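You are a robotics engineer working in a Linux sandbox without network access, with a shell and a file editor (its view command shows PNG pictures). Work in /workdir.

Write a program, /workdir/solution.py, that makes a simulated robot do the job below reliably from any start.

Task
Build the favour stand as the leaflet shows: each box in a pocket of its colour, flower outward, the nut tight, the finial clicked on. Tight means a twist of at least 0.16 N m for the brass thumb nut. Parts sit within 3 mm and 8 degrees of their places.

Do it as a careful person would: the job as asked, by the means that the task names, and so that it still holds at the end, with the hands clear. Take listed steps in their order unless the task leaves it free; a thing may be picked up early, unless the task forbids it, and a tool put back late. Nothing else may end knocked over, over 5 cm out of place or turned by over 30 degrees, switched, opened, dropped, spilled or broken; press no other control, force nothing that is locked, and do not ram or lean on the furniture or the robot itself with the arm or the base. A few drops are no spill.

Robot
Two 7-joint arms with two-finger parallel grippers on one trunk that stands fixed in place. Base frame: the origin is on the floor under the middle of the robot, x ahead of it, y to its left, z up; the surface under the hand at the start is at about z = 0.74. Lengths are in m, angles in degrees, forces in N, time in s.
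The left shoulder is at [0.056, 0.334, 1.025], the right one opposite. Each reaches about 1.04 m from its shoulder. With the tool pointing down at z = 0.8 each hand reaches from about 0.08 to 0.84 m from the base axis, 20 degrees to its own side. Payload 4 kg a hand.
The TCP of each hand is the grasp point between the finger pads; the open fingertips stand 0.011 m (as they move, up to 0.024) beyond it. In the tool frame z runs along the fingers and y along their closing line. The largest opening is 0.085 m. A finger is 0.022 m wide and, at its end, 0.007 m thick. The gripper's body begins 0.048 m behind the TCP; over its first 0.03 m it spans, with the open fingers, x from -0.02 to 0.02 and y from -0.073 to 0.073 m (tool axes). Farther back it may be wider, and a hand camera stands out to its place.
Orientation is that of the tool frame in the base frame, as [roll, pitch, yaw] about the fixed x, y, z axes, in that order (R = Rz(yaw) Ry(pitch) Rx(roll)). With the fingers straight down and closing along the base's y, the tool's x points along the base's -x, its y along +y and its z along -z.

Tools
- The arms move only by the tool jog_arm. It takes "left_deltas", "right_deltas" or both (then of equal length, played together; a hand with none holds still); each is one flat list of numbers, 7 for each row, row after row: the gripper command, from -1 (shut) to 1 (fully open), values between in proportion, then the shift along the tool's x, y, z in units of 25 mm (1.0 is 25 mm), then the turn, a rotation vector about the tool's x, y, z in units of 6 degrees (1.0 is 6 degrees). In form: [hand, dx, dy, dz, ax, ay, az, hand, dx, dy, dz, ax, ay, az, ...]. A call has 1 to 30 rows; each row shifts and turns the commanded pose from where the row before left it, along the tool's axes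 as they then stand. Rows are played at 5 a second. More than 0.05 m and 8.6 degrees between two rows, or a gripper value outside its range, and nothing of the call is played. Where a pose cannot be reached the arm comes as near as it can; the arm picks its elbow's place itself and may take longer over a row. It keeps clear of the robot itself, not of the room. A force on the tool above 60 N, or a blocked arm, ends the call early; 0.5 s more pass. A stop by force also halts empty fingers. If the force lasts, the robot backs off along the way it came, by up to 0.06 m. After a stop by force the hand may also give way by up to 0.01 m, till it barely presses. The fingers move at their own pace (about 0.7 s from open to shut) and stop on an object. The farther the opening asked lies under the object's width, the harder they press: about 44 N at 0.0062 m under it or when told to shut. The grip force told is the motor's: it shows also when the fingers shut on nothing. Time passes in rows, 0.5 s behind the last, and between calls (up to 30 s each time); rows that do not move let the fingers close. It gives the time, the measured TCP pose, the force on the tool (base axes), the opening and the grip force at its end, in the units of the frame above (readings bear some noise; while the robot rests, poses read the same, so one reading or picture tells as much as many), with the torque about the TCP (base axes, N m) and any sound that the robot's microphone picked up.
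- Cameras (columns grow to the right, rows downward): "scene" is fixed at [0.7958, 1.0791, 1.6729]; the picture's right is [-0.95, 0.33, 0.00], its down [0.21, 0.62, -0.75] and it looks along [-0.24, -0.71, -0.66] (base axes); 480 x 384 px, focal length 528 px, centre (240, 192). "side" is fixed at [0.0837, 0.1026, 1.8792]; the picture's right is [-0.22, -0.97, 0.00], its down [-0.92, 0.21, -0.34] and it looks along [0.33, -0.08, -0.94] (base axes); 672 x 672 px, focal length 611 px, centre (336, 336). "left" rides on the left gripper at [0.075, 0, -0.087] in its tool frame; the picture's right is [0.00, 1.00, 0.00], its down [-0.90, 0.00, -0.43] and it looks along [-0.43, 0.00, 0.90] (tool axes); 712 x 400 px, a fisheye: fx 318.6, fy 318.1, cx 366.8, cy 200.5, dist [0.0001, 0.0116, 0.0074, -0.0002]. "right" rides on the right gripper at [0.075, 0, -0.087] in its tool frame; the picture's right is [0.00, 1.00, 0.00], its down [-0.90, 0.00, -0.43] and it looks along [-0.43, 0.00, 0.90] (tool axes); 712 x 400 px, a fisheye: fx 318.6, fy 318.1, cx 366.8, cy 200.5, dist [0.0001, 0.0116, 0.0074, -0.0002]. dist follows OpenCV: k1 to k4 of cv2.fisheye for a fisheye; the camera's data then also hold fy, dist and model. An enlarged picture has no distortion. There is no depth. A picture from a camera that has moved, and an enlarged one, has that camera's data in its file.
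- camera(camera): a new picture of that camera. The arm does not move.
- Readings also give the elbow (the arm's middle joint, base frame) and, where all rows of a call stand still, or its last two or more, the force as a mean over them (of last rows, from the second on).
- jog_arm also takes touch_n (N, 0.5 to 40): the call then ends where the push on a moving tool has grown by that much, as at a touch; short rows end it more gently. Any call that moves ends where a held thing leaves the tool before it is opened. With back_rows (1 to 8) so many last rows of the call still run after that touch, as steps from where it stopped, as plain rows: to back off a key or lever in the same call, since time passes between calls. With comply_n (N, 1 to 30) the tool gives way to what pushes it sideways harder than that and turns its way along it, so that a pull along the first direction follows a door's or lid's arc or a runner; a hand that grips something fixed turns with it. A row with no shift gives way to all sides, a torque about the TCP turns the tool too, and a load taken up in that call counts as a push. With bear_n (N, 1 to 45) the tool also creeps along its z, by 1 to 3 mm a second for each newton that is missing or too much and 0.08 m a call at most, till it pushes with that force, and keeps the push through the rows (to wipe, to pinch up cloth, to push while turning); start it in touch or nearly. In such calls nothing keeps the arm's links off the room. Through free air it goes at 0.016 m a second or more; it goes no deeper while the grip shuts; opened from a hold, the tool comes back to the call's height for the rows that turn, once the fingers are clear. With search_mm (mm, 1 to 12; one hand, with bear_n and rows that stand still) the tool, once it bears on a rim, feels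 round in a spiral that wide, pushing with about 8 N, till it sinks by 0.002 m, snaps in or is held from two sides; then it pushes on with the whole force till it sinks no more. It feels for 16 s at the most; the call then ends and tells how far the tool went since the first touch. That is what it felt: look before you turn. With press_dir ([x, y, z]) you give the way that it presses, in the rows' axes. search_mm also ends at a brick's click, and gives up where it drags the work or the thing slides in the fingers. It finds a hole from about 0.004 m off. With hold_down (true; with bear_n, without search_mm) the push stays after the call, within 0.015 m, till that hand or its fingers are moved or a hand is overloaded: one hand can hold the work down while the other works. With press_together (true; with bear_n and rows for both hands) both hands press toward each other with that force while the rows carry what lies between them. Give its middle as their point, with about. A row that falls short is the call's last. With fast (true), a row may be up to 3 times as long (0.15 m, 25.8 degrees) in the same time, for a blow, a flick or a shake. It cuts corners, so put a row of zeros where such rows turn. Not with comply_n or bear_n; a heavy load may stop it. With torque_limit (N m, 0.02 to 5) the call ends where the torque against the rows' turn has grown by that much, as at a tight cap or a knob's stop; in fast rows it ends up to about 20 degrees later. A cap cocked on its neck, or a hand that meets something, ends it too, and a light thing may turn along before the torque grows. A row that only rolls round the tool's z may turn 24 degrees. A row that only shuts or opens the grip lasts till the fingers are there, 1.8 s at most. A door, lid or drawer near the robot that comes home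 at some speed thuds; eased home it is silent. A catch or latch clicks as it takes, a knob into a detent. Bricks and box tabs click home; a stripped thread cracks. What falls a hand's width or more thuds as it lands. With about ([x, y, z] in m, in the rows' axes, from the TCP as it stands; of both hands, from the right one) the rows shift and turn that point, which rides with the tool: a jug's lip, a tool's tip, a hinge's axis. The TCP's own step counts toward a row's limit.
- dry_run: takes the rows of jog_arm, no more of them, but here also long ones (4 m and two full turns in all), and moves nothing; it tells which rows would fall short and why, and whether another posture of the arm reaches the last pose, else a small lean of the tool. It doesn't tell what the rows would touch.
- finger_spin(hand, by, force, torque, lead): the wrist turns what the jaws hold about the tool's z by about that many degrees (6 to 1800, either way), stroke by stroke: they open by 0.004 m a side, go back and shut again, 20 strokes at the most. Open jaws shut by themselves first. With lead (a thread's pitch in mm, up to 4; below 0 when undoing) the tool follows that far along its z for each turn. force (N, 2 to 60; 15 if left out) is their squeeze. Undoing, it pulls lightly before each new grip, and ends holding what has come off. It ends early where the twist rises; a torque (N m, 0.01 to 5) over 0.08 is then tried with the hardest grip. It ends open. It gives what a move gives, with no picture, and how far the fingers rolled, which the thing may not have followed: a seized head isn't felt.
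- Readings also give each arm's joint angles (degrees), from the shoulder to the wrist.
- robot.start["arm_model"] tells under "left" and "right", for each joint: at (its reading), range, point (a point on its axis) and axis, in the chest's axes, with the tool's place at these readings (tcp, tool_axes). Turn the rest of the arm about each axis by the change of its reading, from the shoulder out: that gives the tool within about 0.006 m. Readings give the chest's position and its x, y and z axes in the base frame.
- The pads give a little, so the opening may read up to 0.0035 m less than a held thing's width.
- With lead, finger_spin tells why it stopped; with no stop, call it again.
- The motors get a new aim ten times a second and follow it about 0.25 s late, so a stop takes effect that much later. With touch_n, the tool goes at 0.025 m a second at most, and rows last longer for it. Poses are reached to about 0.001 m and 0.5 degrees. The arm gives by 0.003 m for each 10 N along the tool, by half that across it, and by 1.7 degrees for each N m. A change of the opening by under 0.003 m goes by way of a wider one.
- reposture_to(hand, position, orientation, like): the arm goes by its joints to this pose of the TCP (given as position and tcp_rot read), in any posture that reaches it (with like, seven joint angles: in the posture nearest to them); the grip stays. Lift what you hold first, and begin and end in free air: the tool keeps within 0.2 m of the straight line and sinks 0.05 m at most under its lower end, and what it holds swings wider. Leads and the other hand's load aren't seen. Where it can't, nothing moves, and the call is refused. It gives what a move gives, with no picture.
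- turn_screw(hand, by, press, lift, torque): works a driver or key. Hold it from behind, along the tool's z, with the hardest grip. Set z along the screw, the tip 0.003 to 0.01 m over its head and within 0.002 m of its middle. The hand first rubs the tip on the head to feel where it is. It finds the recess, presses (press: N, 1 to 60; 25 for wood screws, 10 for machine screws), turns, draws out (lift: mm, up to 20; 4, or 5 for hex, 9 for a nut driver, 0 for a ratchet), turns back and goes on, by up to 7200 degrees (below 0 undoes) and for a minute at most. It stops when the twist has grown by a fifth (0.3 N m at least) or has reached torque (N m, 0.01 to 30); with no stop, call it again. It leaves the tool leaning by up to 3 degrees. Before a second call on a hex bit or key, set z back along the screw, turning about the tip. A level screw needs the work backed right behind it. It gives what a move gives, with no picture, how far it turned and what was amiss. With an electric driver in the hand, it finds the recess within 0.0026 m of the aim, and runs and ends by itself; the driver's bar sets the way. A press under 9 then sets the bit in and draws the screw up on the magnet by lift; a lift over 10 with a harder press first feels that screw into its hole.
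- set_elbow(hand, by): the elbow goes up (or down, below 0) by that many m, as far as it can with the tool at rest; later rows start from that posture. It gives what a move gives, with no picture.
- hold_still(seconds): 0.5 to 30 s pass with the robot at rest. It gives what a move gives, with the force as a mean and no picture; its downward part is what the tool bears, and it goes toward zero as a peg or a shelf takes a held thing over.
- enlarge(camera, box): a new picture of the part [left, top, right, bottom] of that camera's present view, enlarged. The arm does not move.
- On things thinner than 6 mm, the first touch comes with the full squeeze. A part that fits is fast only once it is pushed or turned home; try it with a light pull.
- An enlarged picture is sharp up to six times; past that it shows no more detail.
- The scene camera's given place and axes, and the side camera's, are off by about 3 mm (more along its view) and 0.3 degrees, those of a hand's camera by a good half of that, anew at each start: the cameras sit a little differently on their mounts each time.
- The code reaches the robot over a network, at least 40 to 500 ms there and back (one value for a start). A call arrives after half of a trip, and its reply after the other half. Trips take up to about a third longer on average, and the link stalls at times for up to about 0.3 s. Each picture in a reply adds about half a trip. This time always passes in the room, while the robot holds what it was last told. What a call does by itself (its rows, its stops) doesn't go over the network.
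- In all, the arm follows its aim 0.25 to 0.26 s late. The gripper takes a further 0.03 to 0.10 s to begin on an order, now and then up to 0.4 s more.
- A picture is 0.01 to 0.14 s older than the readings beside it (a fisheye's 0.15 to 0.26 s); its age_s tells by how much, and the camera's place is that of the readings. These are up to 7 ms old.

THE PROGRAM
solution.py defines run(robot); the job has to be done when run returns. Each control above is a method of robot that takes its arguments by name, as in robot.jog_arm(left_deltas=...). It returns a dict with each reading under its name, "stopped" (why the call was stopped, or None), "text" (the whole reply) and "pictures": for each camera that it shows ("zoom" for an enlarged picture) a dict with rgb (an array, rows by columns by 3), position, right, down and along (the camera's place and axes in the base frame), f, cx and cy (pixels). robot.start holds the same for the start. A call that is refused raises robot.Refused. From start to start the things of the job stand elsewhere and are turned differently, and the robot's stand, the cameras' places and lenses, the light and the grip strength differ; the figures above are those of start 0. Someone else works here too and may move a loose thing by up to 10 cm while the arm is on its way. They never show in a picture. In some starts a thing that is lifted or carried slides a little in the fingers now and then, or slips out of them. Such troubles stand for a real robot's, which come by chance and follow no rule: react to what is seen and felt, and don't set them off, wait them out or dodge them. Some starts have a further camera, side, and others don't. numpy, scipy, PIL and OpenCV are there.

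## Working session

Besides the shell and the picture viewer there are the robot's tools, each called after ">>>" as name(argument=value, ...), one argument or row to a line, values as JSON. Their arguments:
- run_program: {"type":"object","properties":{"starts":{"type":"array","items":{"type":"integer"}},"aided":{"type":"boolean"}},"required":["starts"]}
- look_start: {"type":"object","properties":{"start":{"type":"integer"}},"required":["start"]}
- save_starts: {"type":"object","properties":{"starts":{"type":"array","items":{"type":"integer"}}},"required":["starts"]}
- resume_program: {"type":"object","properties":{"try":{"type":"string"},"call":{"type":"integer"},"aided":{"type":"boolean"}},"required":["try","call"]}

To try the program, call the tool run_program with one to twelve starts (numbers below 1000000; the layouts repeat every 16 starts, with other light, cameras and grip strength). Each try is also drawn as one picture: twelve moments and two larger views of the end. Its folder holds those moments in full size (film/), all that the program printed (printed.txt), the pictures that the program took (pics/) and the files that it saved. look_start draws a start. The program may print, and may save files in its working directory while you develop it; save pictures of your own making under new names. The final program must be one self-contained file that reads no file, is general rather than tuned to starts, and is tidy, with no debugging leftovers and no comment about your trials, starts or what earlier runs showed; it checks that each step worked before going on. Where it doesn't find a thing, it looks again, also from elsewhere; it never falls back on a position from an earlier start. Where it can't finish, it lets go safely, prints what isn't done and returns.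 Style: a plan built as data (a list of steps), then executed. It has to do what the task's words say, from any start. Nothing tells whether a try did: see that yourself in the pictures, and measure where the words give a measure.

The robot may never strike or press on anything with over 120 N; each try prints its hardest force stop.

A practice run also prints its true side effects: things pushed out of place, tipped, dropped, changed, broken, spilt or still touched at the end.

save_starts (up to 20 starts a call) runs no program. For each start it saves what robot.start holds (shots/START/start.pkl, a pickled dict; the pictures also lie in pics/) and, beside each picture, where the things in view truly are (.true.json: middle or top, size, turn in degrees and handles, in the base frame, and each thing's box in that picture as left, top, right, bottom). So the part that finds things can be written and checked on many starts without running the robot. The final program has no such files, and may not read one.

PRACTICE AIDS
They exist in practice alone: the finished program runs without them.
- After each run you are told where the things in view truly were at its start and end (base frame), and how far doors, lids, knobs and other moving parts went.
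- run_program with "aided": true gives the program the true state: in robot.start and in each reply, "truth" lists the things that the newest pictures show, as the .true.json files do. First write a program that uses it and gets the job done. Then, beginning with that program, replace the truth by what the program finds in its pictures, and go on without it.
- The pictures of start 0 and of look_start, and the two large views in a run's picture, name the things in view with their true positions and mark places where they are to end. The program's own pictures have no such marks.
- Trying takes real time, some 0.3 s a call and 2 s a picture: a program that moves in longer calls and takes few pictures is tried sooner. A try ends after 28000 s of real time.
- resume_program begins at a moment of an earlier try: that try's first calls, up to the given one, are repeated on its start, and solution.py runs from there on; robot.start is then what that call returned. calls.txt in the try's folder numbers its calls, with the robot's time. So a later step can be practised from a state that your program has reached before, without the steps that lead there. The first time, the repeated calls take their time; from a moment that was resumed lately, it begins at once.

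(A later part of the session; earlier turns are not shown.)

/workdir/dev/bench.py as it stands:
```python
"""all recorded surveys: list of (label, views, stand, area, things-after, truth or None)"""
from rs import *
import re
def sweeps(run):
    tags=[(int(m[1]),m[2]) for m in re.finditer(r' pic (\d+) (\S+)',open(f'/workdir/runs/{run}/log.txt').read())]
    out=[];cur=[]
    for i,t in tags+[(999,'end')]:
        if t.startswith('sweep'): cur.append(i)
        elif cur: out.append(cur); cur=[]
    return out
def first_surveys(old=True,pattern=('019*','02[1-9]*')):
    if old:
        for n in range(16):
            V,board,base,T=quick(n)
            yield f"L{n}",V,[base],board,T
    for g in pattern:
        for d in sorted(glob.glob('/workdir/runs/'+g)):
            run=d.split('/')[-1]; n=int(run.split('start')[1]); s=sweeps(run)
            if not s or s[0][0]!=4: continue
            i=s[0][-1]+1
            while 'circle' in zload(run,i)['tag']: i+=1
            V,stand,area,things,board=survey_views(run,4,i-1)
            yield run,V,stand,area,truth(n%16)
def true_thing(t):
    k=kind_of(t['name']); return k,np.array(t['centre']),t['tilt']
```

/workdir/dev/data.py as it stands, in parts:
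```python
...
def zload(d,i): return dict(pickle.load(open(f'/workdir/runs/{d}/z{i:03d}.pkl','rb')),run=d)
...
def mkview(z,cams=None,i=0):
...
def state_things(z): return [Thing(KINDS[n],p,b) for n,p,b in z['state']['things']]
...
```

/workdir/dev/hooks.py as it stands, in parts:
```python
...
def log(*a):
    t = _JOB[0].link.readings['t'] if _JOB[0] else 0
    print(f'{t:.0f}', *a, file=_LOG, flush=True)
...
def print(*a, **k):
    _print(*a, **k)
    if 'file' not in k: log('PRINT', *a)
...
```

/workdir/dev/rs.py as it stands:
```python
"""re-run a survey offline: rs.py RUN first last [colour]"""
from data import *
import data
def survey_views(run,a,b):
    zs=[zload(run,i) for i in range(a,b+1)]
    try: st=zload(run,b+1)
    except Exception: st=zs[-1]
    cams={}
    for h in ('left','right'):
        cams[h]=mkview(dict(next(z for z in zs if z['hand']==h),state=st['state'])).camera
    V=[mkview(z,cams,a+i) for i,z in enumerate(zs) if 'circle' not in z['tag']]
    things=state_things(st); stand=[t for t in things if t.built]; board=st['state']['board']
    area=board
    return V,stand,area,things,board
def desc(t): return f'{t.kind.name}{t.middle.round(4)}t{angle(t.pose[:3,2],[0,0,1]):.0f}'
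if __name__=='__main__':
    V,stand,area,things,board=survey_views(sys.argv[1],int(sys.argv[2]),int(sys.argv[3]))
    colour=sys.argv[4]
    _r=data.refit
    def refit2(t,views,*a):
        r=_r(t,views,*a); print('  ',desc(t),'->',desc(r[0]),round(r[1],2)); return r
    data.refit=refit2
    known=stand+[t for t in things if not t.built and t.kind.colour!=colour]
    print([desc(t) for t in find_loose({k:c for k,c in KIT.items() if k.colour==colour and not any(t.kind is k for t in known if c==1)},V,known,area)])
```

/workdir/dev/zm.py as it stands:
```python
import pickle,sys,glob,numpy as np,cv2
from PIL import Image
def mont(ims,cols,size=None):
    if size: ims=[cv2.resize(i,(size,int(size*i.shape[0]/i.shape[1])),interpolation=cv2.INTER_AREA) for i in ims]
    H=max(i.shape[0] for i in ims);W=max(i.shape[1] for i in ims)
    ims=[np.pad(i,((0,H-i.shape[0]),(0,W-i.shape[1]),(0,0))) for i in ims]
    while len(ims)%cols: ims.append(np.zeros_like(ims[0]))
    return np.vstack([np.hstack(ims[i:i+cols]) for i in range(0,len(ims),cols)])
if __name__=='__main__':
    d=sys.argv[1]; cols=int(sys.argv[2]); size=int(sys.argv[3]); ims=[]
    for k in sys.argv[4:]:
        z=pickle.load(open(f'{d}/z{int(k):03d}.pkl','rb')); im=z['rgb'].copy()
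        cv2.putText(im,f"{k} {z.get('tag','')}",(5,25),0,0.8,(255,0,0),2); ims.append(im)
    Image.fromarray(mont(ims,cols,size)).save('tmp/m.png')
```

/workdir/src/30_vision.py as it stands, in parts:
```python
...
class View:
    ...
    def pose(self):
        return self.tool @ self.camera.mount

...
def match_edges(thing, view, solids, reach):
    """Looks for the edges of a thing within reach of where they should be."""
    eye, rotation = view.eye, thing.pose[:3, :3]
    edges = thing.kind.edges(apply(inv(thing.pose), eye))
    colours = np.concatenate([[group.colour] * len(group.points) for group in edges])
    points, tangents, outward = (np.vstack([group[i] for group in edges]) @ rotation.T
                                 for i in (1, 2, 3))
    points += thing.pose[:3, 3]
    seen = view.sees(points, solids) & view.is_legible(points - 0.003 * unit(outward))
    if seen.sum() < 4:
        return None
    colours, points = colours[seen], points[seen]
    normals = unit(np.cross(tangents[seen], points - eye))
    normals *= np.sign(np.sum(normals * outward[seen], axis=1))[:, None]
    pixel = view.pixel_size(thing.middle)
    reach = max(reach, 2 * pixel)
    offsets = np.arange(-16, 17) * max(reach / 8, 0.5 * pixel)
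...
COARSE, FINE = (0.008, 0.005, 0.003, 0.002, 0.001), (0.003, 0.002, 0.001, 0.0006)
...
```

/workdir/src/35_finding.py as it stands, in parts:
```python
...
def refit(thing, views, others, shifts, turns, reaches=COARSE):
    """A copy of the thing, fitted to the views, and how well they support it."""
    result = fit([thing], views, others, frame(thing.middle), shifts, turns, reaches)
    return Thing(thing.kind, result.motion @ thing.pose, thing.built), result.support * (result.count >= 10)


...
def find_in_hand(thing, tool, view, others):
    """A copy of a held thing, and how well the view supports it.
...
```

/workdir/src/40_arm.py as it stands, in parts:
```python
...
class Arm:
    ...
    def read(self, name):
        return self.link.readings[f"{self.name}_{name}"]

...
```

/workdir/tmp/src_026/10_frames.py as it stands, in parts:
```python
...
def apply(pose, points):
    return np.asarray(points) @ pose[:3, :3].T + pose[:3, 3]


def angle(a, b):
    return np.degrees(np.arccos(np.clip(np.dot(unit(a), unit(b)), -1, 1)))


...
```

>>> run_program(
  starts=[43,1060,1063,1065,1068,1071],
  aided=true,
)

```text
start 43: the program ran to its end; ended at 648 s after 272 calls; force stops 0; side effects: none; picture: runs/029_start43/film.png
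truly, at the start (base frame, m): favour stand base middle [0.587, -0.158, 0.838], turned -10.0 degrees; upper tier middle [0.56, -0.43, 0.761], turned -90.0 degrees; long pillar middle [0.729, -0.558, 0.777], turned -64.0 degrees; short collar middle [0.305, -0.517, 0.76], turned 38.0 degrees; small blue favour box middle [0.65, 0.174, 0.771], turned 111.0 degrees; small mint favour box middle [0.636, 0.295, 0.768], turned 148.0 degrees; small blue favour box middle [0.342, -0.079, 0.771], turned 113.0 degrees; small mint favour box middle [0.38, 0.123, 0.771], turned -148.0 degrees; small blue favour box middle [0.376, 0.301, 0.768], turned -138.0 degrees; small mint favour box middle [0.339, 0.191, 0.771], turned -63.0 degrees; small blue favour box middle [0.52, 0.065, 0.771], turned 175.0 degrees; small mint favour box middle [0.454, 0.347, 0.763], turned -40.0 degrees; small pink favour box middle [0.525, 0.138, 0.771], turned 5.0 degrees; small pink favour box middle [0.733, -0.346, 0.763], turned 175.0 degrees; small pink favour box middle [0.525, -0.619, 0.768], turned -105.0 degrees; small pink favour box middle [0.38, -0.399, 0.771], turned 26.0 degrees
truly, at the end (base frame, m): favour stand base middle [0.587, -0.158, 0.838], turned -10.0 degrees; upper tier middle [0.56, -0.43, 0.761], turned -90.0 degrees; long pillar middle [0.729, -0.558, 0.777], turned -64.0 degrees; short collar middle [0.305, -0.517, 0.76], turned 38.0 degrees; small blue favour box middle [0.485, -0.14, 0.785], turned -100.0 degrees; small mint favour box middle [0.636, 0.295, 0.768], turned 148.0 degrees; small blue favour box middle [0.57, -0.26, 0.785], turned -10.0 degrees; small mint favour box middle [0.42, -0.003, 0.771], turned -119.0 degrees; small blue favour box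 middle [0.605, -0.057, 0.785], turned 171.0 degrees; small mint favour box middle [0.339, 0.191, 0.771], turned -63.0 degrees; small blue favour box middle [0.688, -0.174, 0.785], turned 80.0 degrees; small mint favour box middle [0.503, -0.218, 0.785], turned -55.0 degrees; small pink favour box middle [0.525, 0.138, 0.771], turned 5.0 degrees; small pink favour box middle [0.733, -0.346, 0.763], turned 175.0 degrees; small pink favour box middle [0.525, -0.619, 0.768], turned -105.0 degrees; small pink favour box middle [0.38, -0.399, 0.771], turned 27.0 degrees
Looking again: the mint box does not sit in its place.
Looking again: a mint box is not where it was.
Looking again: the mint box does not sit in its place.
Looking again: the mint box did not go in.
Not done: four mint boxes in the mint pockets; the long pillar on the rod; the upper tier on the rod; the short collar on the rod; the nut on the stud; the nut tight; four pink boxes in the pink pockets; the finial clicked on; a last look, and the hands clear.

start 1060: the program ran to its end; ended at 963 s after 401 calls; force stops 0; side effects: none; picture: runs/029_start1060/film.png
truly, at the start (base frame, m): favour stand base middle [0.415, -0.06, 0.838], turned -90.0 degrees; upper tier middle [0.541, -0.306, 0.761], turned 179.0 degrees; long pillar middle [0.582, -0.553, 0.777], turned 155.0 degrees; short collar middle [0.309, -0.267, 0.768], turned 11.0 degrees; small blue favour box middle [0.236, 0.28, 0.771], turned 173.0 degrees; small mint favour box middle [0.541, 0.33, 0.771], turned 37.0 degrees; small blue favour box middle [0.611, 0.04, 0.763], turned 35.0 degrees; small mint favour box middle [0.347, 0.342, 0.771], turned 79.0 degrees; small blue favour box middle [0.544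, 0.178, 0.771], turned 84.0 degrees; small mint favour box middle [0.282, 0.396, 0.768], turned 113.0 degrees; small blue favour box middle [0.463, 0.32, 0.771], turned -6.0 degrees; small mint favour box middle [0.236, 0.082, 0.771], turned 39.0 degrees; small pink favour box middle [0.263, 0.169, 0.771], turned -127.0 degrees; small pink favour box middle [0.395, -0.357, 0.771], turned -127.0 degrees; small pink favour box middle [0.223, -0.031, 0.768], turned -76.0 degrees; small pink favour box middle [0.432, -0.587, 0.763], turned 179.0 degrees
truly, at the end (base frame, m): favour stand base middle [0.415, -0.06, 0.838], turned -90.0 degrees; upper tier middle [0.415, -0.06, 0.85], turned 179.0 degrees; long pillar middle [0.414, -0.06, 0.799], turned -102.0 degrees; short collar middle [0.415, -0.06, 0.883], turned -16.0 degrees; small blue favour box middle [0.313, -0.06, 0.785], turned -90.0 degrees; small mint favour box middle [0.487, 0.012, 0.785], turned 135.0 degrees; small blue favour box middle [0.416, -0.163, 0.785], turned 0.0 degrees; small mint favour box middle [0.342, 0.012, 0.785], turned -135.0 degrees; small blue favour box middle [0.519, -0.059, 0.785], turned 90.0 degrees; small mint favour box middle [0.342, -0.133, 0.785], turned -45.0 degrees; small blue favour box middle [0.416, 0.042, 0.785], turned 180.0 degrees; small mint favour box middle [0.488, -0.132, 0.785], turned 45.0 degrees; small pink favour box middle [0.413, -0.115, 0.866], turned -1.0 degrees; small pink favour box middle [0.416, -0.004, 0.866], turned 179.0 degrees; small pink favour box middle [0.36, -0.058, 0.866], turned -90.0 degrees; small pink favour box middle [0.471, -0.061, 0.866], turned 89.0 degrees
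The nut holds a twist of 0.23 N m.
The favour stand is built.

start 1063: the program ran to its end; ended at 973 s after 382 calls; force stops 0; side effects: none; picture: runs/029_start1063/film.png
truly, at the start (base frame, m): favour stand base middle [0.465, -0.06, 0.838], turned -90.0 degrees; upper tier middle [0.51, -0.33, 0.761], turned -90.0 degrees; long pillar middle [0.382, -0.258, 0.785], turned 123.0 degrees; short collar middle [0.634, -0.512, 0.755], turned -120.0 degrees; small blue favour box middle [0.486, 0.429, 0.763], turned 100.0 degrees; small mint favour box middle [0.683, -0.117, 0.763], turned -171.0 degrees; small blue favour box middle [0.456, 0.326, 0.771], turned 86.0 degrees; small mint favour box middle [0.346, 0.428, 0.763], turned 143.0 degrees; small blue favour box middle [0.621, 0.135, 0.768], turned -31.0 degrees; small mint favour box middle [0.546, 0.353, 0.771], turned 55.0 degrees; small blue favour box middle [0.292, -0.089, 0.771], turned 122.0 degrees; small mint favour box middle [0.363, 0.158, 0.771], turned -42.0 degrees; small pink favour box middle [0.557, 0.235, 0.771], turned -44.0 degrees; small pink favour box middle [0.382, -0.583, 0.763], turned 110.0 degrees; small pink favour box middle [0.267, -0.202, 0.768], turned 54.0 degrees; small pink favour box middle [0.394, -0.41, 0.771], turned 94.0 degrees
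truly, at the end (base frame, m): favour stand base middle [0.465, -0.06, 0.838], turned -90.0 degrees; upper tier middle [0.465, -0.06, 0.85], turned -90.0 degrees; long pillar middle [0.465, -0.059, 0.799], turned 131.0 degrees; short collar middle [0.465, -0.06, 0.883], turned -76.0 degrees; small blue favour box middle [0.466, -0.164, 0.785], turned 0.0 degrees; small mint favour box middle [0.538, -0.133, 0.785], turned 45.0 degrees; small blue favour box middle [0.466, 0.043, 0.785], turned 180.0 degrees; small mint favour box middle [0.538, 0.013, 0.785], turned 135.0 degrees; small blue favour box middle [0.362, -0.061, 0.785], turned -90.0 degrees; small mint favour box middle [0.391, -0.133, 0.785], turned -45.0 degrees; small blue favour box middle [0.568, -0.06, 0.785], turned 90.0 degrees; small mint favour box middle [0.392, 0.013, 0.785], turned -135.0 degrees; small pink favour box middle [0.465, -0.004, 0.866], turned 179.0 degrees; small pink favour box middle [0.522, -0.059, 0.866], turned 89.0 degrees; small pink favour box middle [0.409, -0.059, 0.866], turned -90.0 degrees; small pink favour box middle [0.465, -0.115, 0.866], turned 0.0 degrees
The nut holds a twist of 0.22 N m.
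The favour stand is built.

start 1065: the program ran to its end; ended at 985 s after 436 calls; force stops 0; side effects: none; picture: runs/029_start1065/film.png
truly, at the start (base frame, m): favour stand base middle [0.415, -0.01, 0.838], turned -90.0 degrees; upper tier middle [0.536, -0.271, 0.761], turned -30.0 degrees; long pillar middle [0.547, -0.491, 0.777], turned -77.0 degrees; short collar middle [0.211, -0.395, 0.76], turned 120.0 degrees; small blue favour box middle [0.553, 0.397, 0.771], turned 55.0 degrees; small mint favour box middle [0.622, 0.082, 0.763], turned 157.0 degrees; small blue favour box middle [0.497, 0.251, 0.771], turned 38.0 degrees; small mint favour box middle [0.41, 0.451, 0.768], turned -54.0 degrees; small blue favour box middle [0.652, 0.155, 0.763], turned 137.0 degrees; small mint favour box middle [0.239, 0.454, 0.767], turned -62.0 degrees; small blue favour box middle [0.603, 0.001, 0.763], turned 92.0 degrees; small mint favour box middle [0.222, 0.216, 0.769], turned 130.0 degrees; small pink favour box middle [0.475, 0.185, 0.771], turned -80.0 degrees; small pink favour box middle [0.215, -0.149, 0.768], turned 38.0 degrees; small pink favour box middle [0.343, -0.182, 0.771], turned -178.0 degrees; small pink favour box middle [0.206, -0.227, 0.763], turned -90.0 degrees
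truly, at the end (base frame, m): favour stand base middle [0.415, -0.01, 0.838], turned -90.0 degrees; upper tier middle [0.416, -0.01, 0.85], turned 0.0 degrees; long pillar middle [0.415, -0.01, 0.799], turned 84.0 degrees; short collar middle [0.416, -0.01, 0.883], turned 41.0 degrees; small blue favour box middle [0.416, -0.112, 0.785], turned 0.0 degrees; small mint favour box middle [0.343, 0.064, 0.785], turned -135.0 degrees; small blue favour box middle [0.313, -0.01, 0.785], turned -90.0 degrees; small mint favour box middle [0.488, -0.083, 0.785], turned 45.0 degrees; small blue favour box middle [0.519, -0.011, 0.785], turned 90.0 degrees; small mint favour box middle [0.488, 0.062, 0.785], turned 135.0 degrees; small blue favour box middle [0.415, 0.094, 0.785], turned 180.0 degrees; small mint favour box middle [0.342, -0.081, 0.785], turned -46.0 degrees; small pink favour box middle [0.416, -0.065, 0.866], turned 0.0 degrees; small pink favour box middle [0.416, 0.045, 0.866], turned -180.0 degrees; small pink favour box middle [0.472, -0.009, 0.866], turned 90.0 degrees; small pink favour box middle [0.359, -0.01, 0.866], turned -91.0 degrees
The nut holds a twist of 0.22 N m.
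The favour stand is built.

start 1068: the program ran to its end; ended at 1040 s after 445 calls; force stops 0; side effects: none; picture: runs/029_start1068/film.png
truly, at the start (base frame, m): favour stand base middle [0.415, -0.06, 0.838], turned -90.0 degrees; upper tier middle [0.46, -0.33, 0.761], turned -90.0 degrees; long pillar middle [0.666, -0.394, 0.777], turned -176.0 degrees; short collar middle [0.402, -0.598, 0.76], turned -49.0 degrees; small blue favour box middle [0.4, 0.257, 0.771], turned -37.0 degrees; small mint favour box middle [0.594, -0.016, 0.763], turned 24.0 degrees; small blue favour box middle [0.283, 0.45, 0.763], turned -80.0 degrees; small mint favour box middle [0.458, 0.388, 0.77], turned -43.0 degrees; small blue favour box middle [0.24, 0.048, 0.771], turned 57.0 degrees; small mint favour box middle [0.64, 0.077, 0.763], turned 124.0 degrees; small blue favour box middle [0.254, 0.337, 0.771], turned 92.0 degrees; small mint favour box middle [0.544, 0.285, 0.771], turned -100.0 degrees; small pink favour box middle [0.217, 0.244, 0.768], turned 45.0 degrees; small pink favour box middle [0.306, -0.383, 0.771], turned -163.0 degrees; small pink favour box middle [0.211, -0.496, 0.767], turned 173.0 degrees; small pink favour box middle [0.519, -0.515, 0.768], turned 144.0 degrees
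truly, at the end (base frame, m): favour stand base middle [0.415, -0.06, 0.838], turned -90.0 degrees; upper tier middle [0.415, -0.06, 0.85], turned -90.0 degrees; long pillar middle [0.415, -0.059, 0.799], turned -84.0 degrees; short collar middle [0.415, -0.06, 0.883], turned 125.0 degrees; small blue favour box middle [0.416, -0.164, 0.785], turned 0.0 degrees; small mint favour box middle [0.342, 0.014, 0.785], turned -135.0 degrees; small blue favour box middle [0.311, -0.059, 0.785], turned -90.0 degrees; small mint favour box middle [0.488, -0.134, 0.785], turned 45.0 degrees; small blue favour box middle [0.517, -0.06, 0.785], turned 90.0 degrees; small mint favour box middle [0.342, -0.134, 0.785], turned -45.0 degrees; small blue favour box middle [0.415, 0.044, 0.785], turned 180.0 degrees; small mint favour box middle [0.487, 0.012, 0.785], turned 135.0 degrees; small pink favour box middle [0.359, -0.059, 0.866], turned -90.0 degrees; small pink favour box middle [0.415, -0.004, 0.866], turned 180.0 degrees; small pink favour box middle [0.415, -0.115, 0.866], turned 0.0 degrees; small pink favour box middle [0.471, -0.06, 0.866], turned 90.0 degrees
The nut holds a twist of 0.23 N m.
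Looking again: the pink box has left the fingers.
The favour stand is built.

start 1071: the program ran to its end; ended at 1039 s after 469 calls; force stops 0; side effects: none; picture: runs/029_start1071/film.png
truly, at the start (base frame, m): favour stand base middle [0.415, 0.04, 0.838], turned -90.0 degrees; upper tier middle [0.432, -0.203, 0.761], turned 87.0 degrees; long pillar middle [0.609, -0.342, 0.756], turned 87.0 degrees; short collar middle [0.338, -0.448, 0.76], turned -169.0 degrees; small blue favour box middle [0.282, 0.257, 0.771], turned 55.0 degrees; small mint favour box middle [0.413, 0.425, 0.771], turned 48.0 degrees; small blue favour box middle [0.48, 0.239, 0.771], turned -161.0 degrees; small mint favour box middle [0.503, 0.498, 0.767], turned -169.0 degrees; small blue favour box middle [0.58, 0.339, 0.767], turned 128.0 degrees; small mint favour box middle [0.528, 0.441, 0.771], turned -177.0 degrees; small blue favour box middle [0.636, 0.204, 0.763], turned 65.0 degrees; small mint favour box middle [0.412, 0.535, 0.763], turned 139.0 degrees; small pink favour box middle [0.304, 0.407, 0.771], turned 133.0 degrees; small pink favour box middle [0.623, -0.149, 0.763], turned 152.0 degrees; small pink favour box middle [0.249, -0.251, 0.771], turned -7.0 degrees; small pink favour box middle [0.317, -0.376, 0.771], turned 83.0 degrees
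truly, at the end (base frame, m): favour stand base middle [0.415, 0.04, 0.838], turned -90.0 degrees; upper tier middle [0.415, 0.041, 0.85], turned 90.0 degrees; long pillar middle [0.415, 0.04, 0.799], turned -27.0 degrees; short collar middle [0.415, 0.041, 0.883], turned -29.0 degrees; small blue favour box middle [0.415, 0.143, 0.785], turned -180.0 degrees; small mint favour box middle [0.489, -0.033, 0.785], turned 45.0 degrees; small blue favour box middle [0.517, 0.04, 0.785], turned 90.0 degrees; small mint favour box middle [0.487, 0.113, 0.785], turned 135.0 degrees; small blue favour box middle [0.311, 0.04, 0.785], turned -90.0 degrees; small mint favour box middle [0.342, 0.113, 0.785], turned -136.0 degrees; small blue favour box middle [0.416, -0.063, 0.785], turned 0.0 degrees; small mint favour box middle [0.342, -0.034, 0.785], turned -45.0 degrees; small pink favour box middle [0.359, 0.041, 0.866], turned -89.0 degrees; small pink favour box middle [0.415, 0.097, 0.866], turned -180.0 degrees; small pink favour box middle [0.472, 0.041, 0.866], turned 90.0 degrees; small pink favour box middle [0.415, -0.015, 0.866], turned 0.0 degrees
Looking again: the mint box has left the fingers.
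The nut holds a twist of 0.24 N m.
Looking again: the pink box has left the fingers.
The favour stand is built.
```

```bash
cd /workdir; dev/ctx 029_start43 "PRINT Looking" 7 0 | grep -v "^[0-9]* \. " | cut -c1-200; grep -E " pic " runs/029_start43/log.txt | grep -v snapshot | tail -22 | awk '{printf "%s:%s ", $3,$4}'
```

```text
326 LOWER True err [-0.69,0.04,0.16]
326 SEAT_LOAD True
329 fit mint box 1 [45] d [0.0,0.0,0.0] [0.0,0.0,0.0] sup 0.0 0
329 PRINT Looking again: the mint box does not sit in its place.
--
379 fit base 6 [..] d [-0.02,-0.19,-0.0] [-0.0,-0.0,0.1] sup 0.92 642
379 FOUND 12 upper tier[0.5597,-0.4288,0.7626]t0.1y90 nut[0.3919,-0.2641,0.7551]t0.0y91 mint box[0.6358,0.2957,0.7689]t12.0y149 mint box[0.3385,0.191,
379 CHOOSE right mint box[0.6757,-0.0974,0.7857]t12.6y124 grasp 14 cost 6.0 open 0.062 -> [0.671,-0.098,0.762] True
414 fit mint box 1 [58] d [-2.77,-6.06,0.06] [-2.5,0.1,-13.1] sup 0.31 17
414 PRINT Looking again: a mint box is not where it was.
--
514 LOWER True err [0.31,0.24,2.06]
514 SEAT_LOAD True
517 fit mint box 1 [74] d [-1.38,-0.43,-0.09] [-0.4,0.2,-2.8] sup 0.76 8
517 PRINT Looking again: the mint box does not sit in its place.
--
625 PICK_UP 
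625 LOOKOUT [0.0,0.035,0.01]
628 fit base 6 [90] d [-0.1,0.56,-0.0] [-0.0,-0.0,-0.1] sup 0.66 39
628 hand mint box 91 [-0.5,-0.0,1.0] [0.2,-4.3,8.9] sup 1.0
628 SEAT_LOAD False
628 PRINT Looking again: the mint box did not go in.
35:put/seat_load 36:seat_load/check_load 37:put/confirm 38:put/examine 39:put/seat_load 40:seat_load/check_load 41:put/confirm 42:put/examine 43:put/seat_load 44:seat_load/check_load 45:put/confirm 58:put/examine 71:put/examine 72:put/seat_load 73:seat_load/check_load 74:put/confirm 87:put/examine 88:put/examine 89:put/examine 90:put/seat_load 91:seat_load/check_load 92:set_aside/check_load 
```

```bash
cd /workdir; dev/py dev/zm.py runs/029_start43 3 600 42 43 45 58 72 74 88 89 91;  dev/lg 029_start43 305 330 | cut -c1-170; dev/lg 029_start43 485 630 | cut -c1-170 | grep -v FOUND
```

```text
308 fit mint box 1 [42] d [-0.5,0.75,-0.27] [-3.1,-1.6,0.4] sup 0.75 28
308 fit mint box 1 [42] d [0.29,-1.0,-0.01] [-0.0,-0.0,-0.7] sup 0.8 28
308 EXAMINE True mint box[0.3794,0.123,0.7708]t0.0y-149
314 PICK_UP 
314 LOOKOUT [-0.035,0.0,0.01]
319 fit base 6 [43] d [-0.95,-0.67,0.0] [-0.0,0.0,-0.6] sup 0.9 25
319 hand mint box 44 [-5.9,0.1,1.1] [-0.7,-11.6,-1.2] sup 0.76
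326 LOWER True err [-0.69,0.04,0.16]
326 SEAT_LOAD True
329 fit mint box 1 [45] d [0.0,0.0,0.0] [0.0,0.0,0.0] sup 0.0 0
329 PRINT Looking again: the mint box does not sit in its place.
497 fit mint box 1 [71] d [2.92,1.37,-0.1] [-0.7,0.5,-5.2] sup 0.64 11
497 EXAMINE True mint box[0.6791,-0.0965,0.7855]t13.0y119
505 PICK_UP 
505 LOOKOUT [0.0,0.0,0.0]
507 fit base 6 [72] d [0.74,0.94,-0.0] [-0.0,0.0,0.9] sup 1.0 10
507 hand mint box 73 [-7.1,0.1,-4.7] [-0.5,-16.2,-0.4] sup 0.7
514 LOWER True err [0.31,0.24,2.06]
514 SEAT_LOAD True
517 fit mint box 1 [74] d [-1.38,-0.43,-0.09] [-0.4,0.2,-2.8] sup 0.76 8
517 PRINT Looking again: the mint box does not sit in its place.
566 fit base 6 [75,76,77,78,79,80,81,82,83,84,85,86] d [0.04,-0.3,-0.0] [-0.0,-0.0,0.1] sup 0.95 630
566 CHOOSE right mint box[0.6779,-0.095,0.7858]t13.2y126 grasp 12 cost 11.1 open 0.062 -> [0.671,-0.098,0.762] True
602 fit mint box 1 [87] d [1.15,-3.11,-0.15] [-4.4,3.0,14.1] sup 0.55 11
602 EXAMINE False mint box[0.679,-0.0981,0.7857]t8.1y-40
602 CHOOSE right mint box[0.679,-0.0981,0.7857]t8.1y-40 grasp 13 cost 4.7 open 0.062 -> [0.528,-0.074,0.762] True
614 fit mint box 1 [88] d [-1.48,4.13,0.33] [-0.2,2.5,-4.7] sup 0.88 17
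614 EXAMINE False mint box[0.6776,-0.0939,0.786]t6.3y135
614 CHOOSE right mint box[0.6776,-0.0939,0.786]t6.3y135 grasp 1 cost 3.9 open 0.062 -> [0.671,-0.098,0.762] True
618 fit mint box 1 [89] d [0.17,0.6,0.16] [-0.5,-0.2,-1.1] sup 0.88 17
618 EXAMINE True mint box[0.6777,-0.0933,0.7862]t6.1y134
625 PICK_UP 
625 LOOKOUT [0.0,0.035,0.01]
628 fit base 6 [90] d [-0.1,0.56,-0.0] [-0.0,-0.0,-0.1] sup 0.66 39
628 hand mint box 91 [-0.5,-0.0,1.0] [0.2,-4.3,8.9] sup 1.0
628 SEAT_LOAD False
628 PRINT Looking again: the mint box did not go in.
```

View /workdir/tmp/m.png

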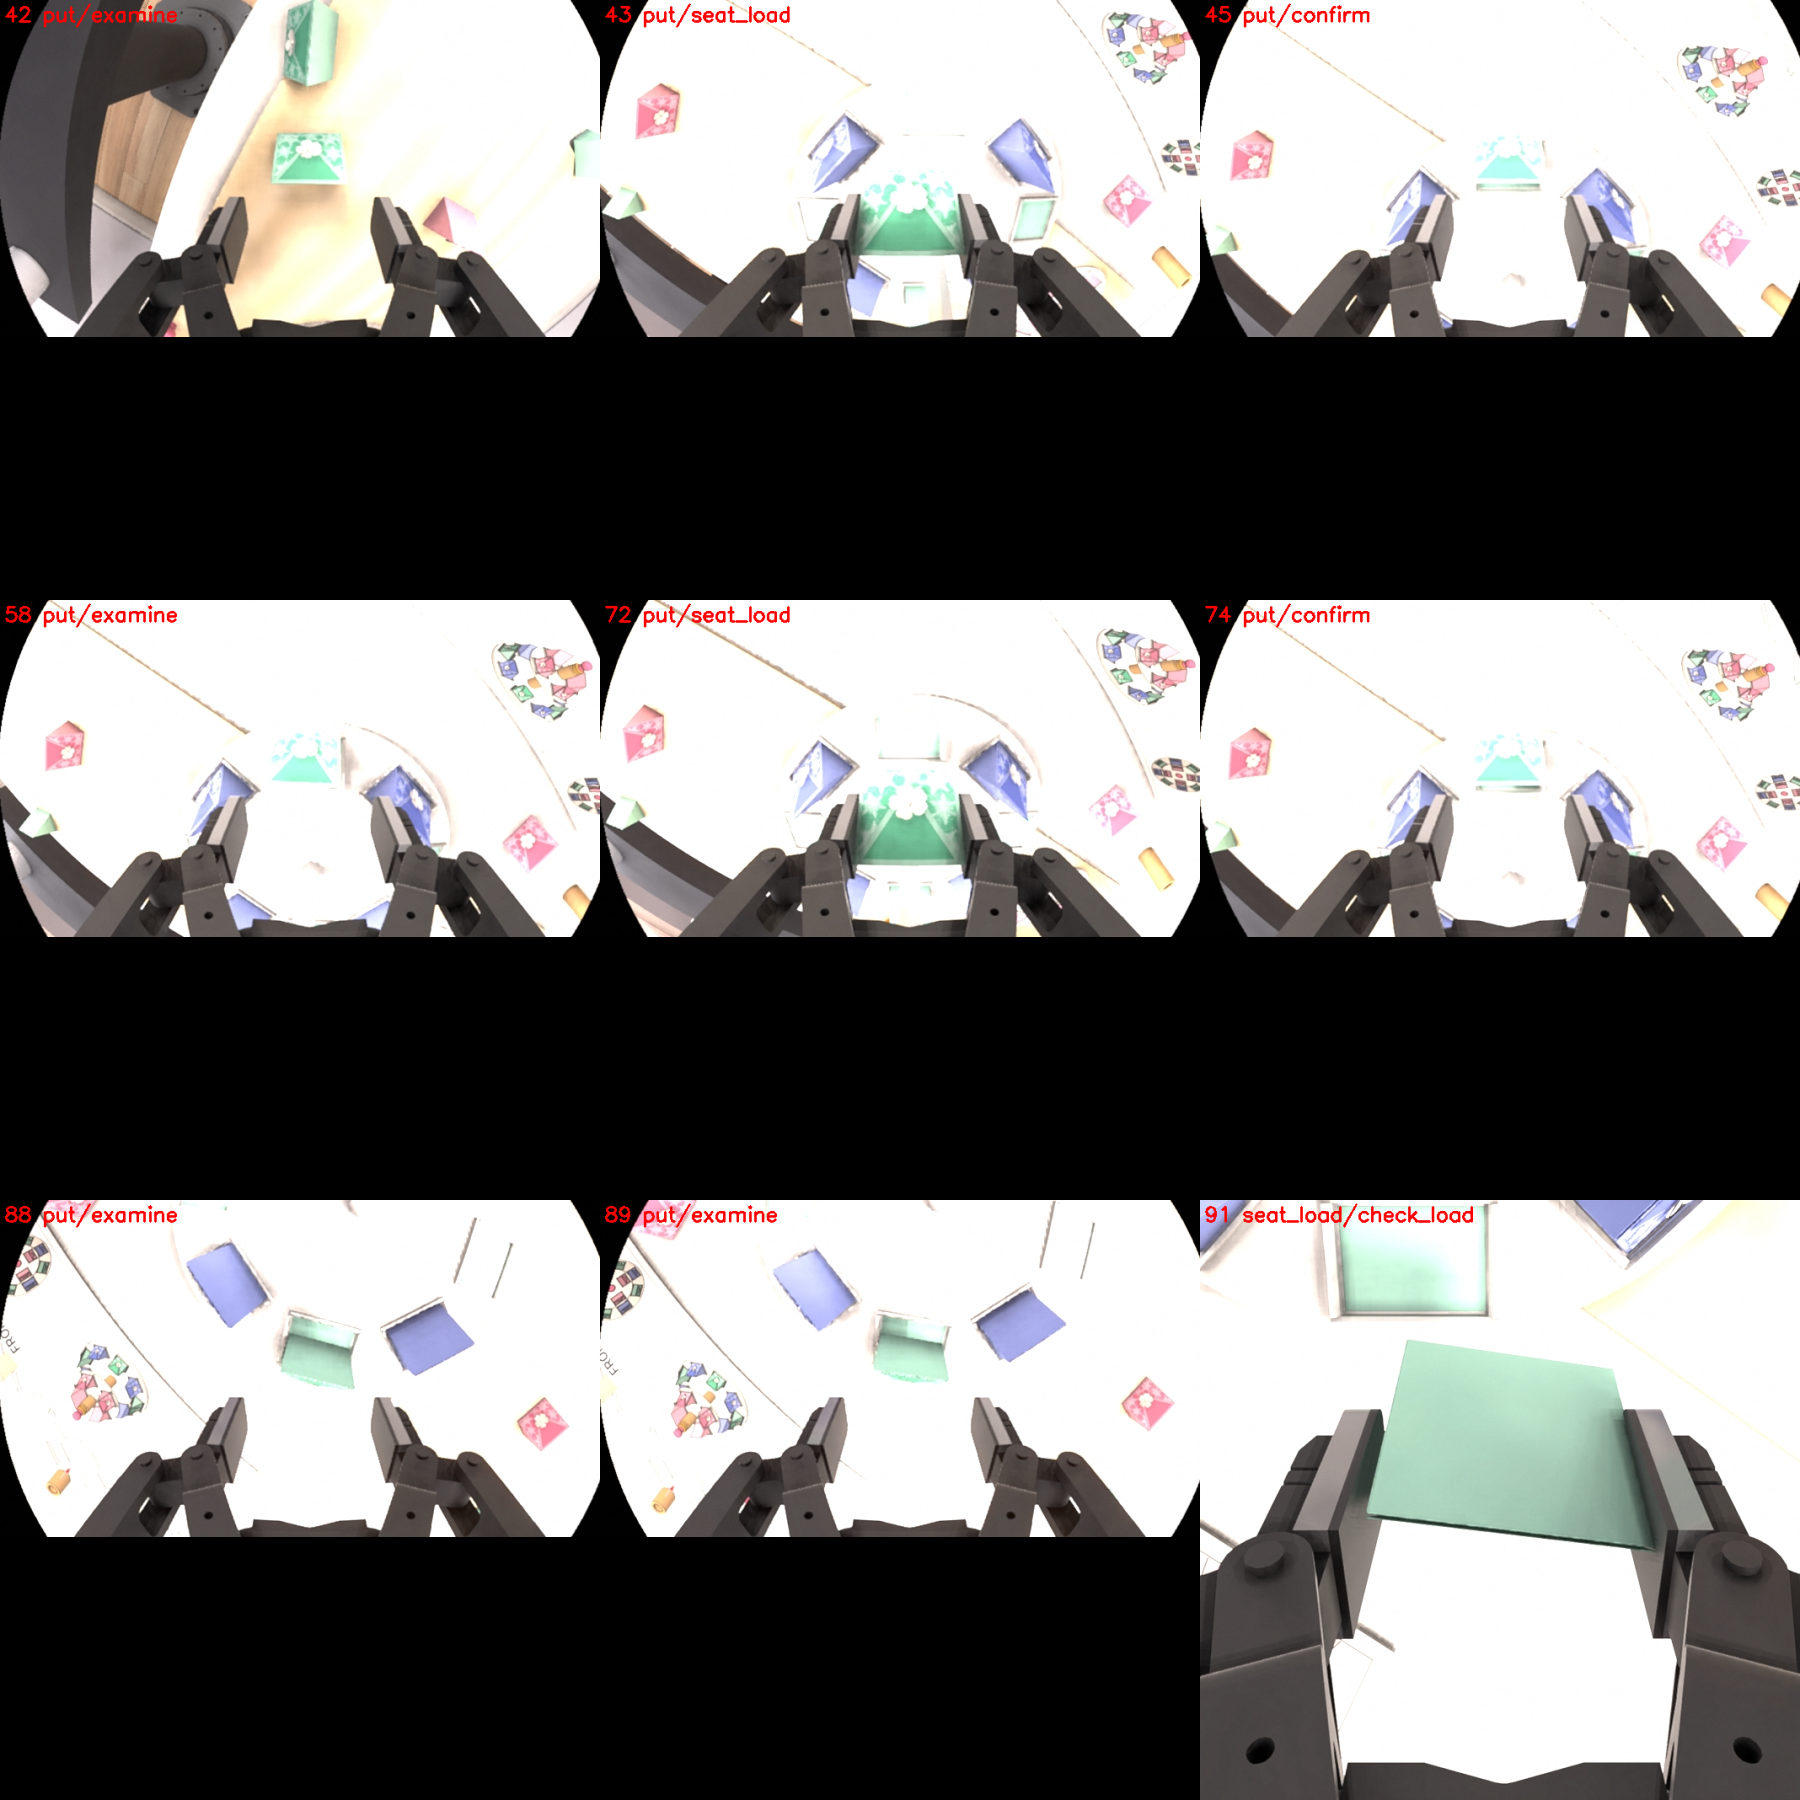

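```bash
cd /workdir; cat > tmp/w3.py <<'E'
from bench import *
import data
def err(t,z):
    tr=min([x for x in z['truth'] if t.kind.colour in x['name']],key=lambda x:norm(np.array(x['centre'])-t.middle))
    return ((t.middle-tr['centre'])*1e3).round(1).tolist(), round(angle(t.pose[:3,2],[0,0,1])), tr['tilt']
for run in ('028_start43','029_start43'):
  for m in re.finditer(r' pic (\d+) (\S+)',open(f'/workdir/runs/{run}/log.txt').read()):
    i,tag=int(m[1]),m[2]
    if not any(w in tag for w in ('check_load','examine','confirm')): continue
    z=zload(run,i)
    if z['hand']!='right': continue
    v=mkview(z,None,i); things=state_things(z); a=z['state']['arms']['right']
    if 'check_load' in tag:
        t=things[a['load']]; t.pose=z['tcp']@a['hold']
        s,g=find_in_hand(t,z['tcp'],v,[o for o in things if o is not t])
    else:
        t=min([t for t in things if isinstance(t.kind,Box)],key=lambda t:norm(t.middle-apply(z['tcp'],(0,0,0.08))))
        s,g=refit(t,[v],[o for o in things if o is not t],*(((0.004,0.004,0.001),(3,3,8)) if 'exam' in tag else ((0.002,0.002,0.001),(3,3,4),COARSE[1:])))
    print(run[:3],i,tag[-7:],t.kind.colour,int(v.dazzled),err(t,z),'->',err(s,z),round(g,2))
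E
dev/py tmp/w3.py > tmp/a.txt; sed -i 's/view.is_legible(points - 0.003 \* unit(outward))/view.is_legible(points - 0.003 * unit(outward)) \& view.is_legible(points - 0.0012 * unit(outward))/' src/30_vision.py;  dev/py tmp/w3.py > tmp/b.txt; paste tmp/a.txt <(sed 's/.*->//' tmp/b.txt)
```

```text
028 46 examine blue 0 ([-0.3, 1.2, -0.1], 0, 0) -> ([1.6, 0.5, -0.3], 4, 0) 0.87	 ([1.6, 0.5, -0.3], 4, 0) 0.87
028 83 examine blue 1 ([-0.3, -1.4, -3.0], 2, 0) -> ([-1.2, -0.5, -3.2], 3, 0) 0.92	 ([-3.4, -2.6, -3.1], 3, 0) 0.67
028 120 examine blue 1 ([-0.3, -0.2, -2.8], 1, 0) -> ([-1.4, -1.0, -2.9], 1, 0) 0.73	 ([-0.9, -0.1, -2.7], 1, 0) 0.81
028 157 examine blue 1 ([0.4, 0.6, -1.6], 1, 0) -> ([-0.4, -1.1, -1.8], 5, 0) 0.78	 ([-1.8, 0.5, -1.6], 2, 0) 0.75
028 159 ck_load blue 0 ([2.6, -0.9, 1.1], 0, 4) -> ([1.4, -0.9, 0.0], 3, 4) 1.0	 ([1.4, -0.9, 0.0], 3, 4) 1.0
028 160 confirm blue 1 ([0.3, 0.0, 0.4], 0, 0) -> ([1.8, -0.3, 0.2], 1, 0) 0.95	 ([1.1, -0.1, 0.4], 2, 0) 0.93
028 161 examine blue 1 ([0.3, 0.7, 0.2], 0, 0) -> ([0.0, 1.3, 0.1], 1, 0) 0.89	 ([0.0, 1.3, 0.1], 1, 0) 0.94
028 198 examine blue 1 ([0.1, 0.9, -0.0], 0, 0) -> ([0.1, 2.3, -0.2], 3, 0) 0.99	 ([0.2, 1.9, -0.2], 3, 0) 1.0
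028 235 examine blue 1 ([0.1, 0.8, -0.0], 0, 0) -> ([0.4, 1.2, -0.3], 2, 0) 0.93	 ([0.5, 1.1, -0.3], 2, 0) 0.93
028 272 examine blue 1 ([0.2, 0.7, 0.2], 0, 0) -> ([0.5, 0.9, -0.1], 2, 0) 0.97	 ([0.5, 0.9, -0.1], 2, 0) 0.97
029 22 examine blue 1 ([-0.5, 0.3, -0.2], 0, 0) -> ([1.2, 0.6, -0.2], 2, 0) 0.77	 ([0.5, -0.0, -0.3], 1, 0) 0.84
029 24 ck_load blue 1 ([0.1, -0.4, -0.8], 0, 0) -> ([-0.1, -0.3, -0.9], 1, 0) 1.0	 ([-0.1, -0.3, -0.9], 1, 0) 1.0
029 25 confirm blue 1 ([-0.4, 0.1, -0.5], 0, 0) -> ([-0.3, -1.5, -0.5], 1, 0) 0.95	 ([-0.4, -1.3, -0.5], 1, 0) 0.93
029 26 examine blue 1 ([-0.2, 0.6, -0.1], 0, 0) -> ([0.1, 1.0, -0.2], 2, 0) 0.89	 ([0.1, 1.0, -0.2], 1, 0) 1.0
029 28 ck_load blue 0 ([0.4, -0.7, -0.6], 0, 0) -> ([0.1, -0.9, -0.7], 1, 0) 1.0	 ([0.1, -0.9, -0.7], 1, 0) 1.0
029 29 confirm blue 1 ([0.1, -0.4, -0.3], 0, 0) -> ([1.5, -1.1, -0.3], 1, 0) 1.0	 ([1.4, -1.1, -0.3], 1, 0) 1.0
029 42 examine mint 0 ([-0.4, 0.3, -0.2], 0, 0) -> ([-0.9, 1.0, -0.4], 4, 0) 0.75	 ([-0.9, 1.0, -0.4], 4, 0) 0.75
029 44 ck_load mint 0 ([0.4, 0.4, -0.5], 0, 0) -> ([-4.2, -3.0, -1.6], 12, 0) 0.76	 ([-4.2, -3.0, -1.6], 12, 0) 0.76
029 45 confirm mint 1 ([-4.5, -3.3, -3.0], 0, 10) -> ([-4.3, -4.5, -3.0], 1, 10) 0.0	 ([-4.5, -3.3, -3.0], 0, 10) 0.0
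029 58 examine mint 1 ([0.7, -2.4, -2.3], 13, 10) -> ([-2.1, -8.4, -2.2], 11, 10) 0.31	 ([0.7, -2.4, -2.3], 13, 10) 0.0
029 71 examine mint 1 ([1.2, -2.9, -2.4], 14, 10) -> ([4.1, -1.5, -2.5], 13, 10) 0.64	 ([1.2, -2.9, -2.4], 14, 10) 0.0
029 73 ck_load mint 0 ([1.2, 0.7, -4.7], 0, 1) -> ([-4.3, -3.2, 0.5], 16, 1) 0.7	 ([-4.3, -3.2, 0.5], 16, 1) 0.7
029 74 confirm mint 1 ([-5.3, -4.1, -1.1], 0, 12) -> ([-6.7, -4.3, -1.0], 0, 12) 0.42	 ([-6.0, -5.5, -1.0], 2, 12) 0.0
029 87 examine mint 1 ([0.9, -1.0, -2.2], 13, 12) -> ([2.0, -4.1, -2.3], 8, 12) 0.55	 ([0.9, -1.0, -2.2], 13, 12) 0.0
029 88 examine mint 1 ([2.0, -4.1, -2.3], 8, 12) -> ([0.6, 0.1, -2.0], 6, 12) 0.88	 ([0.2, -0.6, -2.0], 7, 12) 0.88
029 89 examine mint 1 ([0.6, 0.1, -2.0], 6, 12) -> ([0.7, 0.7, -1.8], 6, 12) 0.88	 ([0.7, 0.7, -1.8], 6, 12) 0.94
029 91 ck_load mint 1 ([0.7, -0.1, -1.7], 0, 6) -> ([0.9, 0.3, -2.9], 5, 6) 1.0	 ([0.9, 0.3, -2.9], 5, 6) 1.0
029 92 ck_load mint 0 ([-0.4, 0.3, -2.8], 0, 2) -> ([-0.4, -0.1, -2.5], 1, 2) 1.0	 ([-0.4, -0.1, -2.5], 1, 2) 1.0
```

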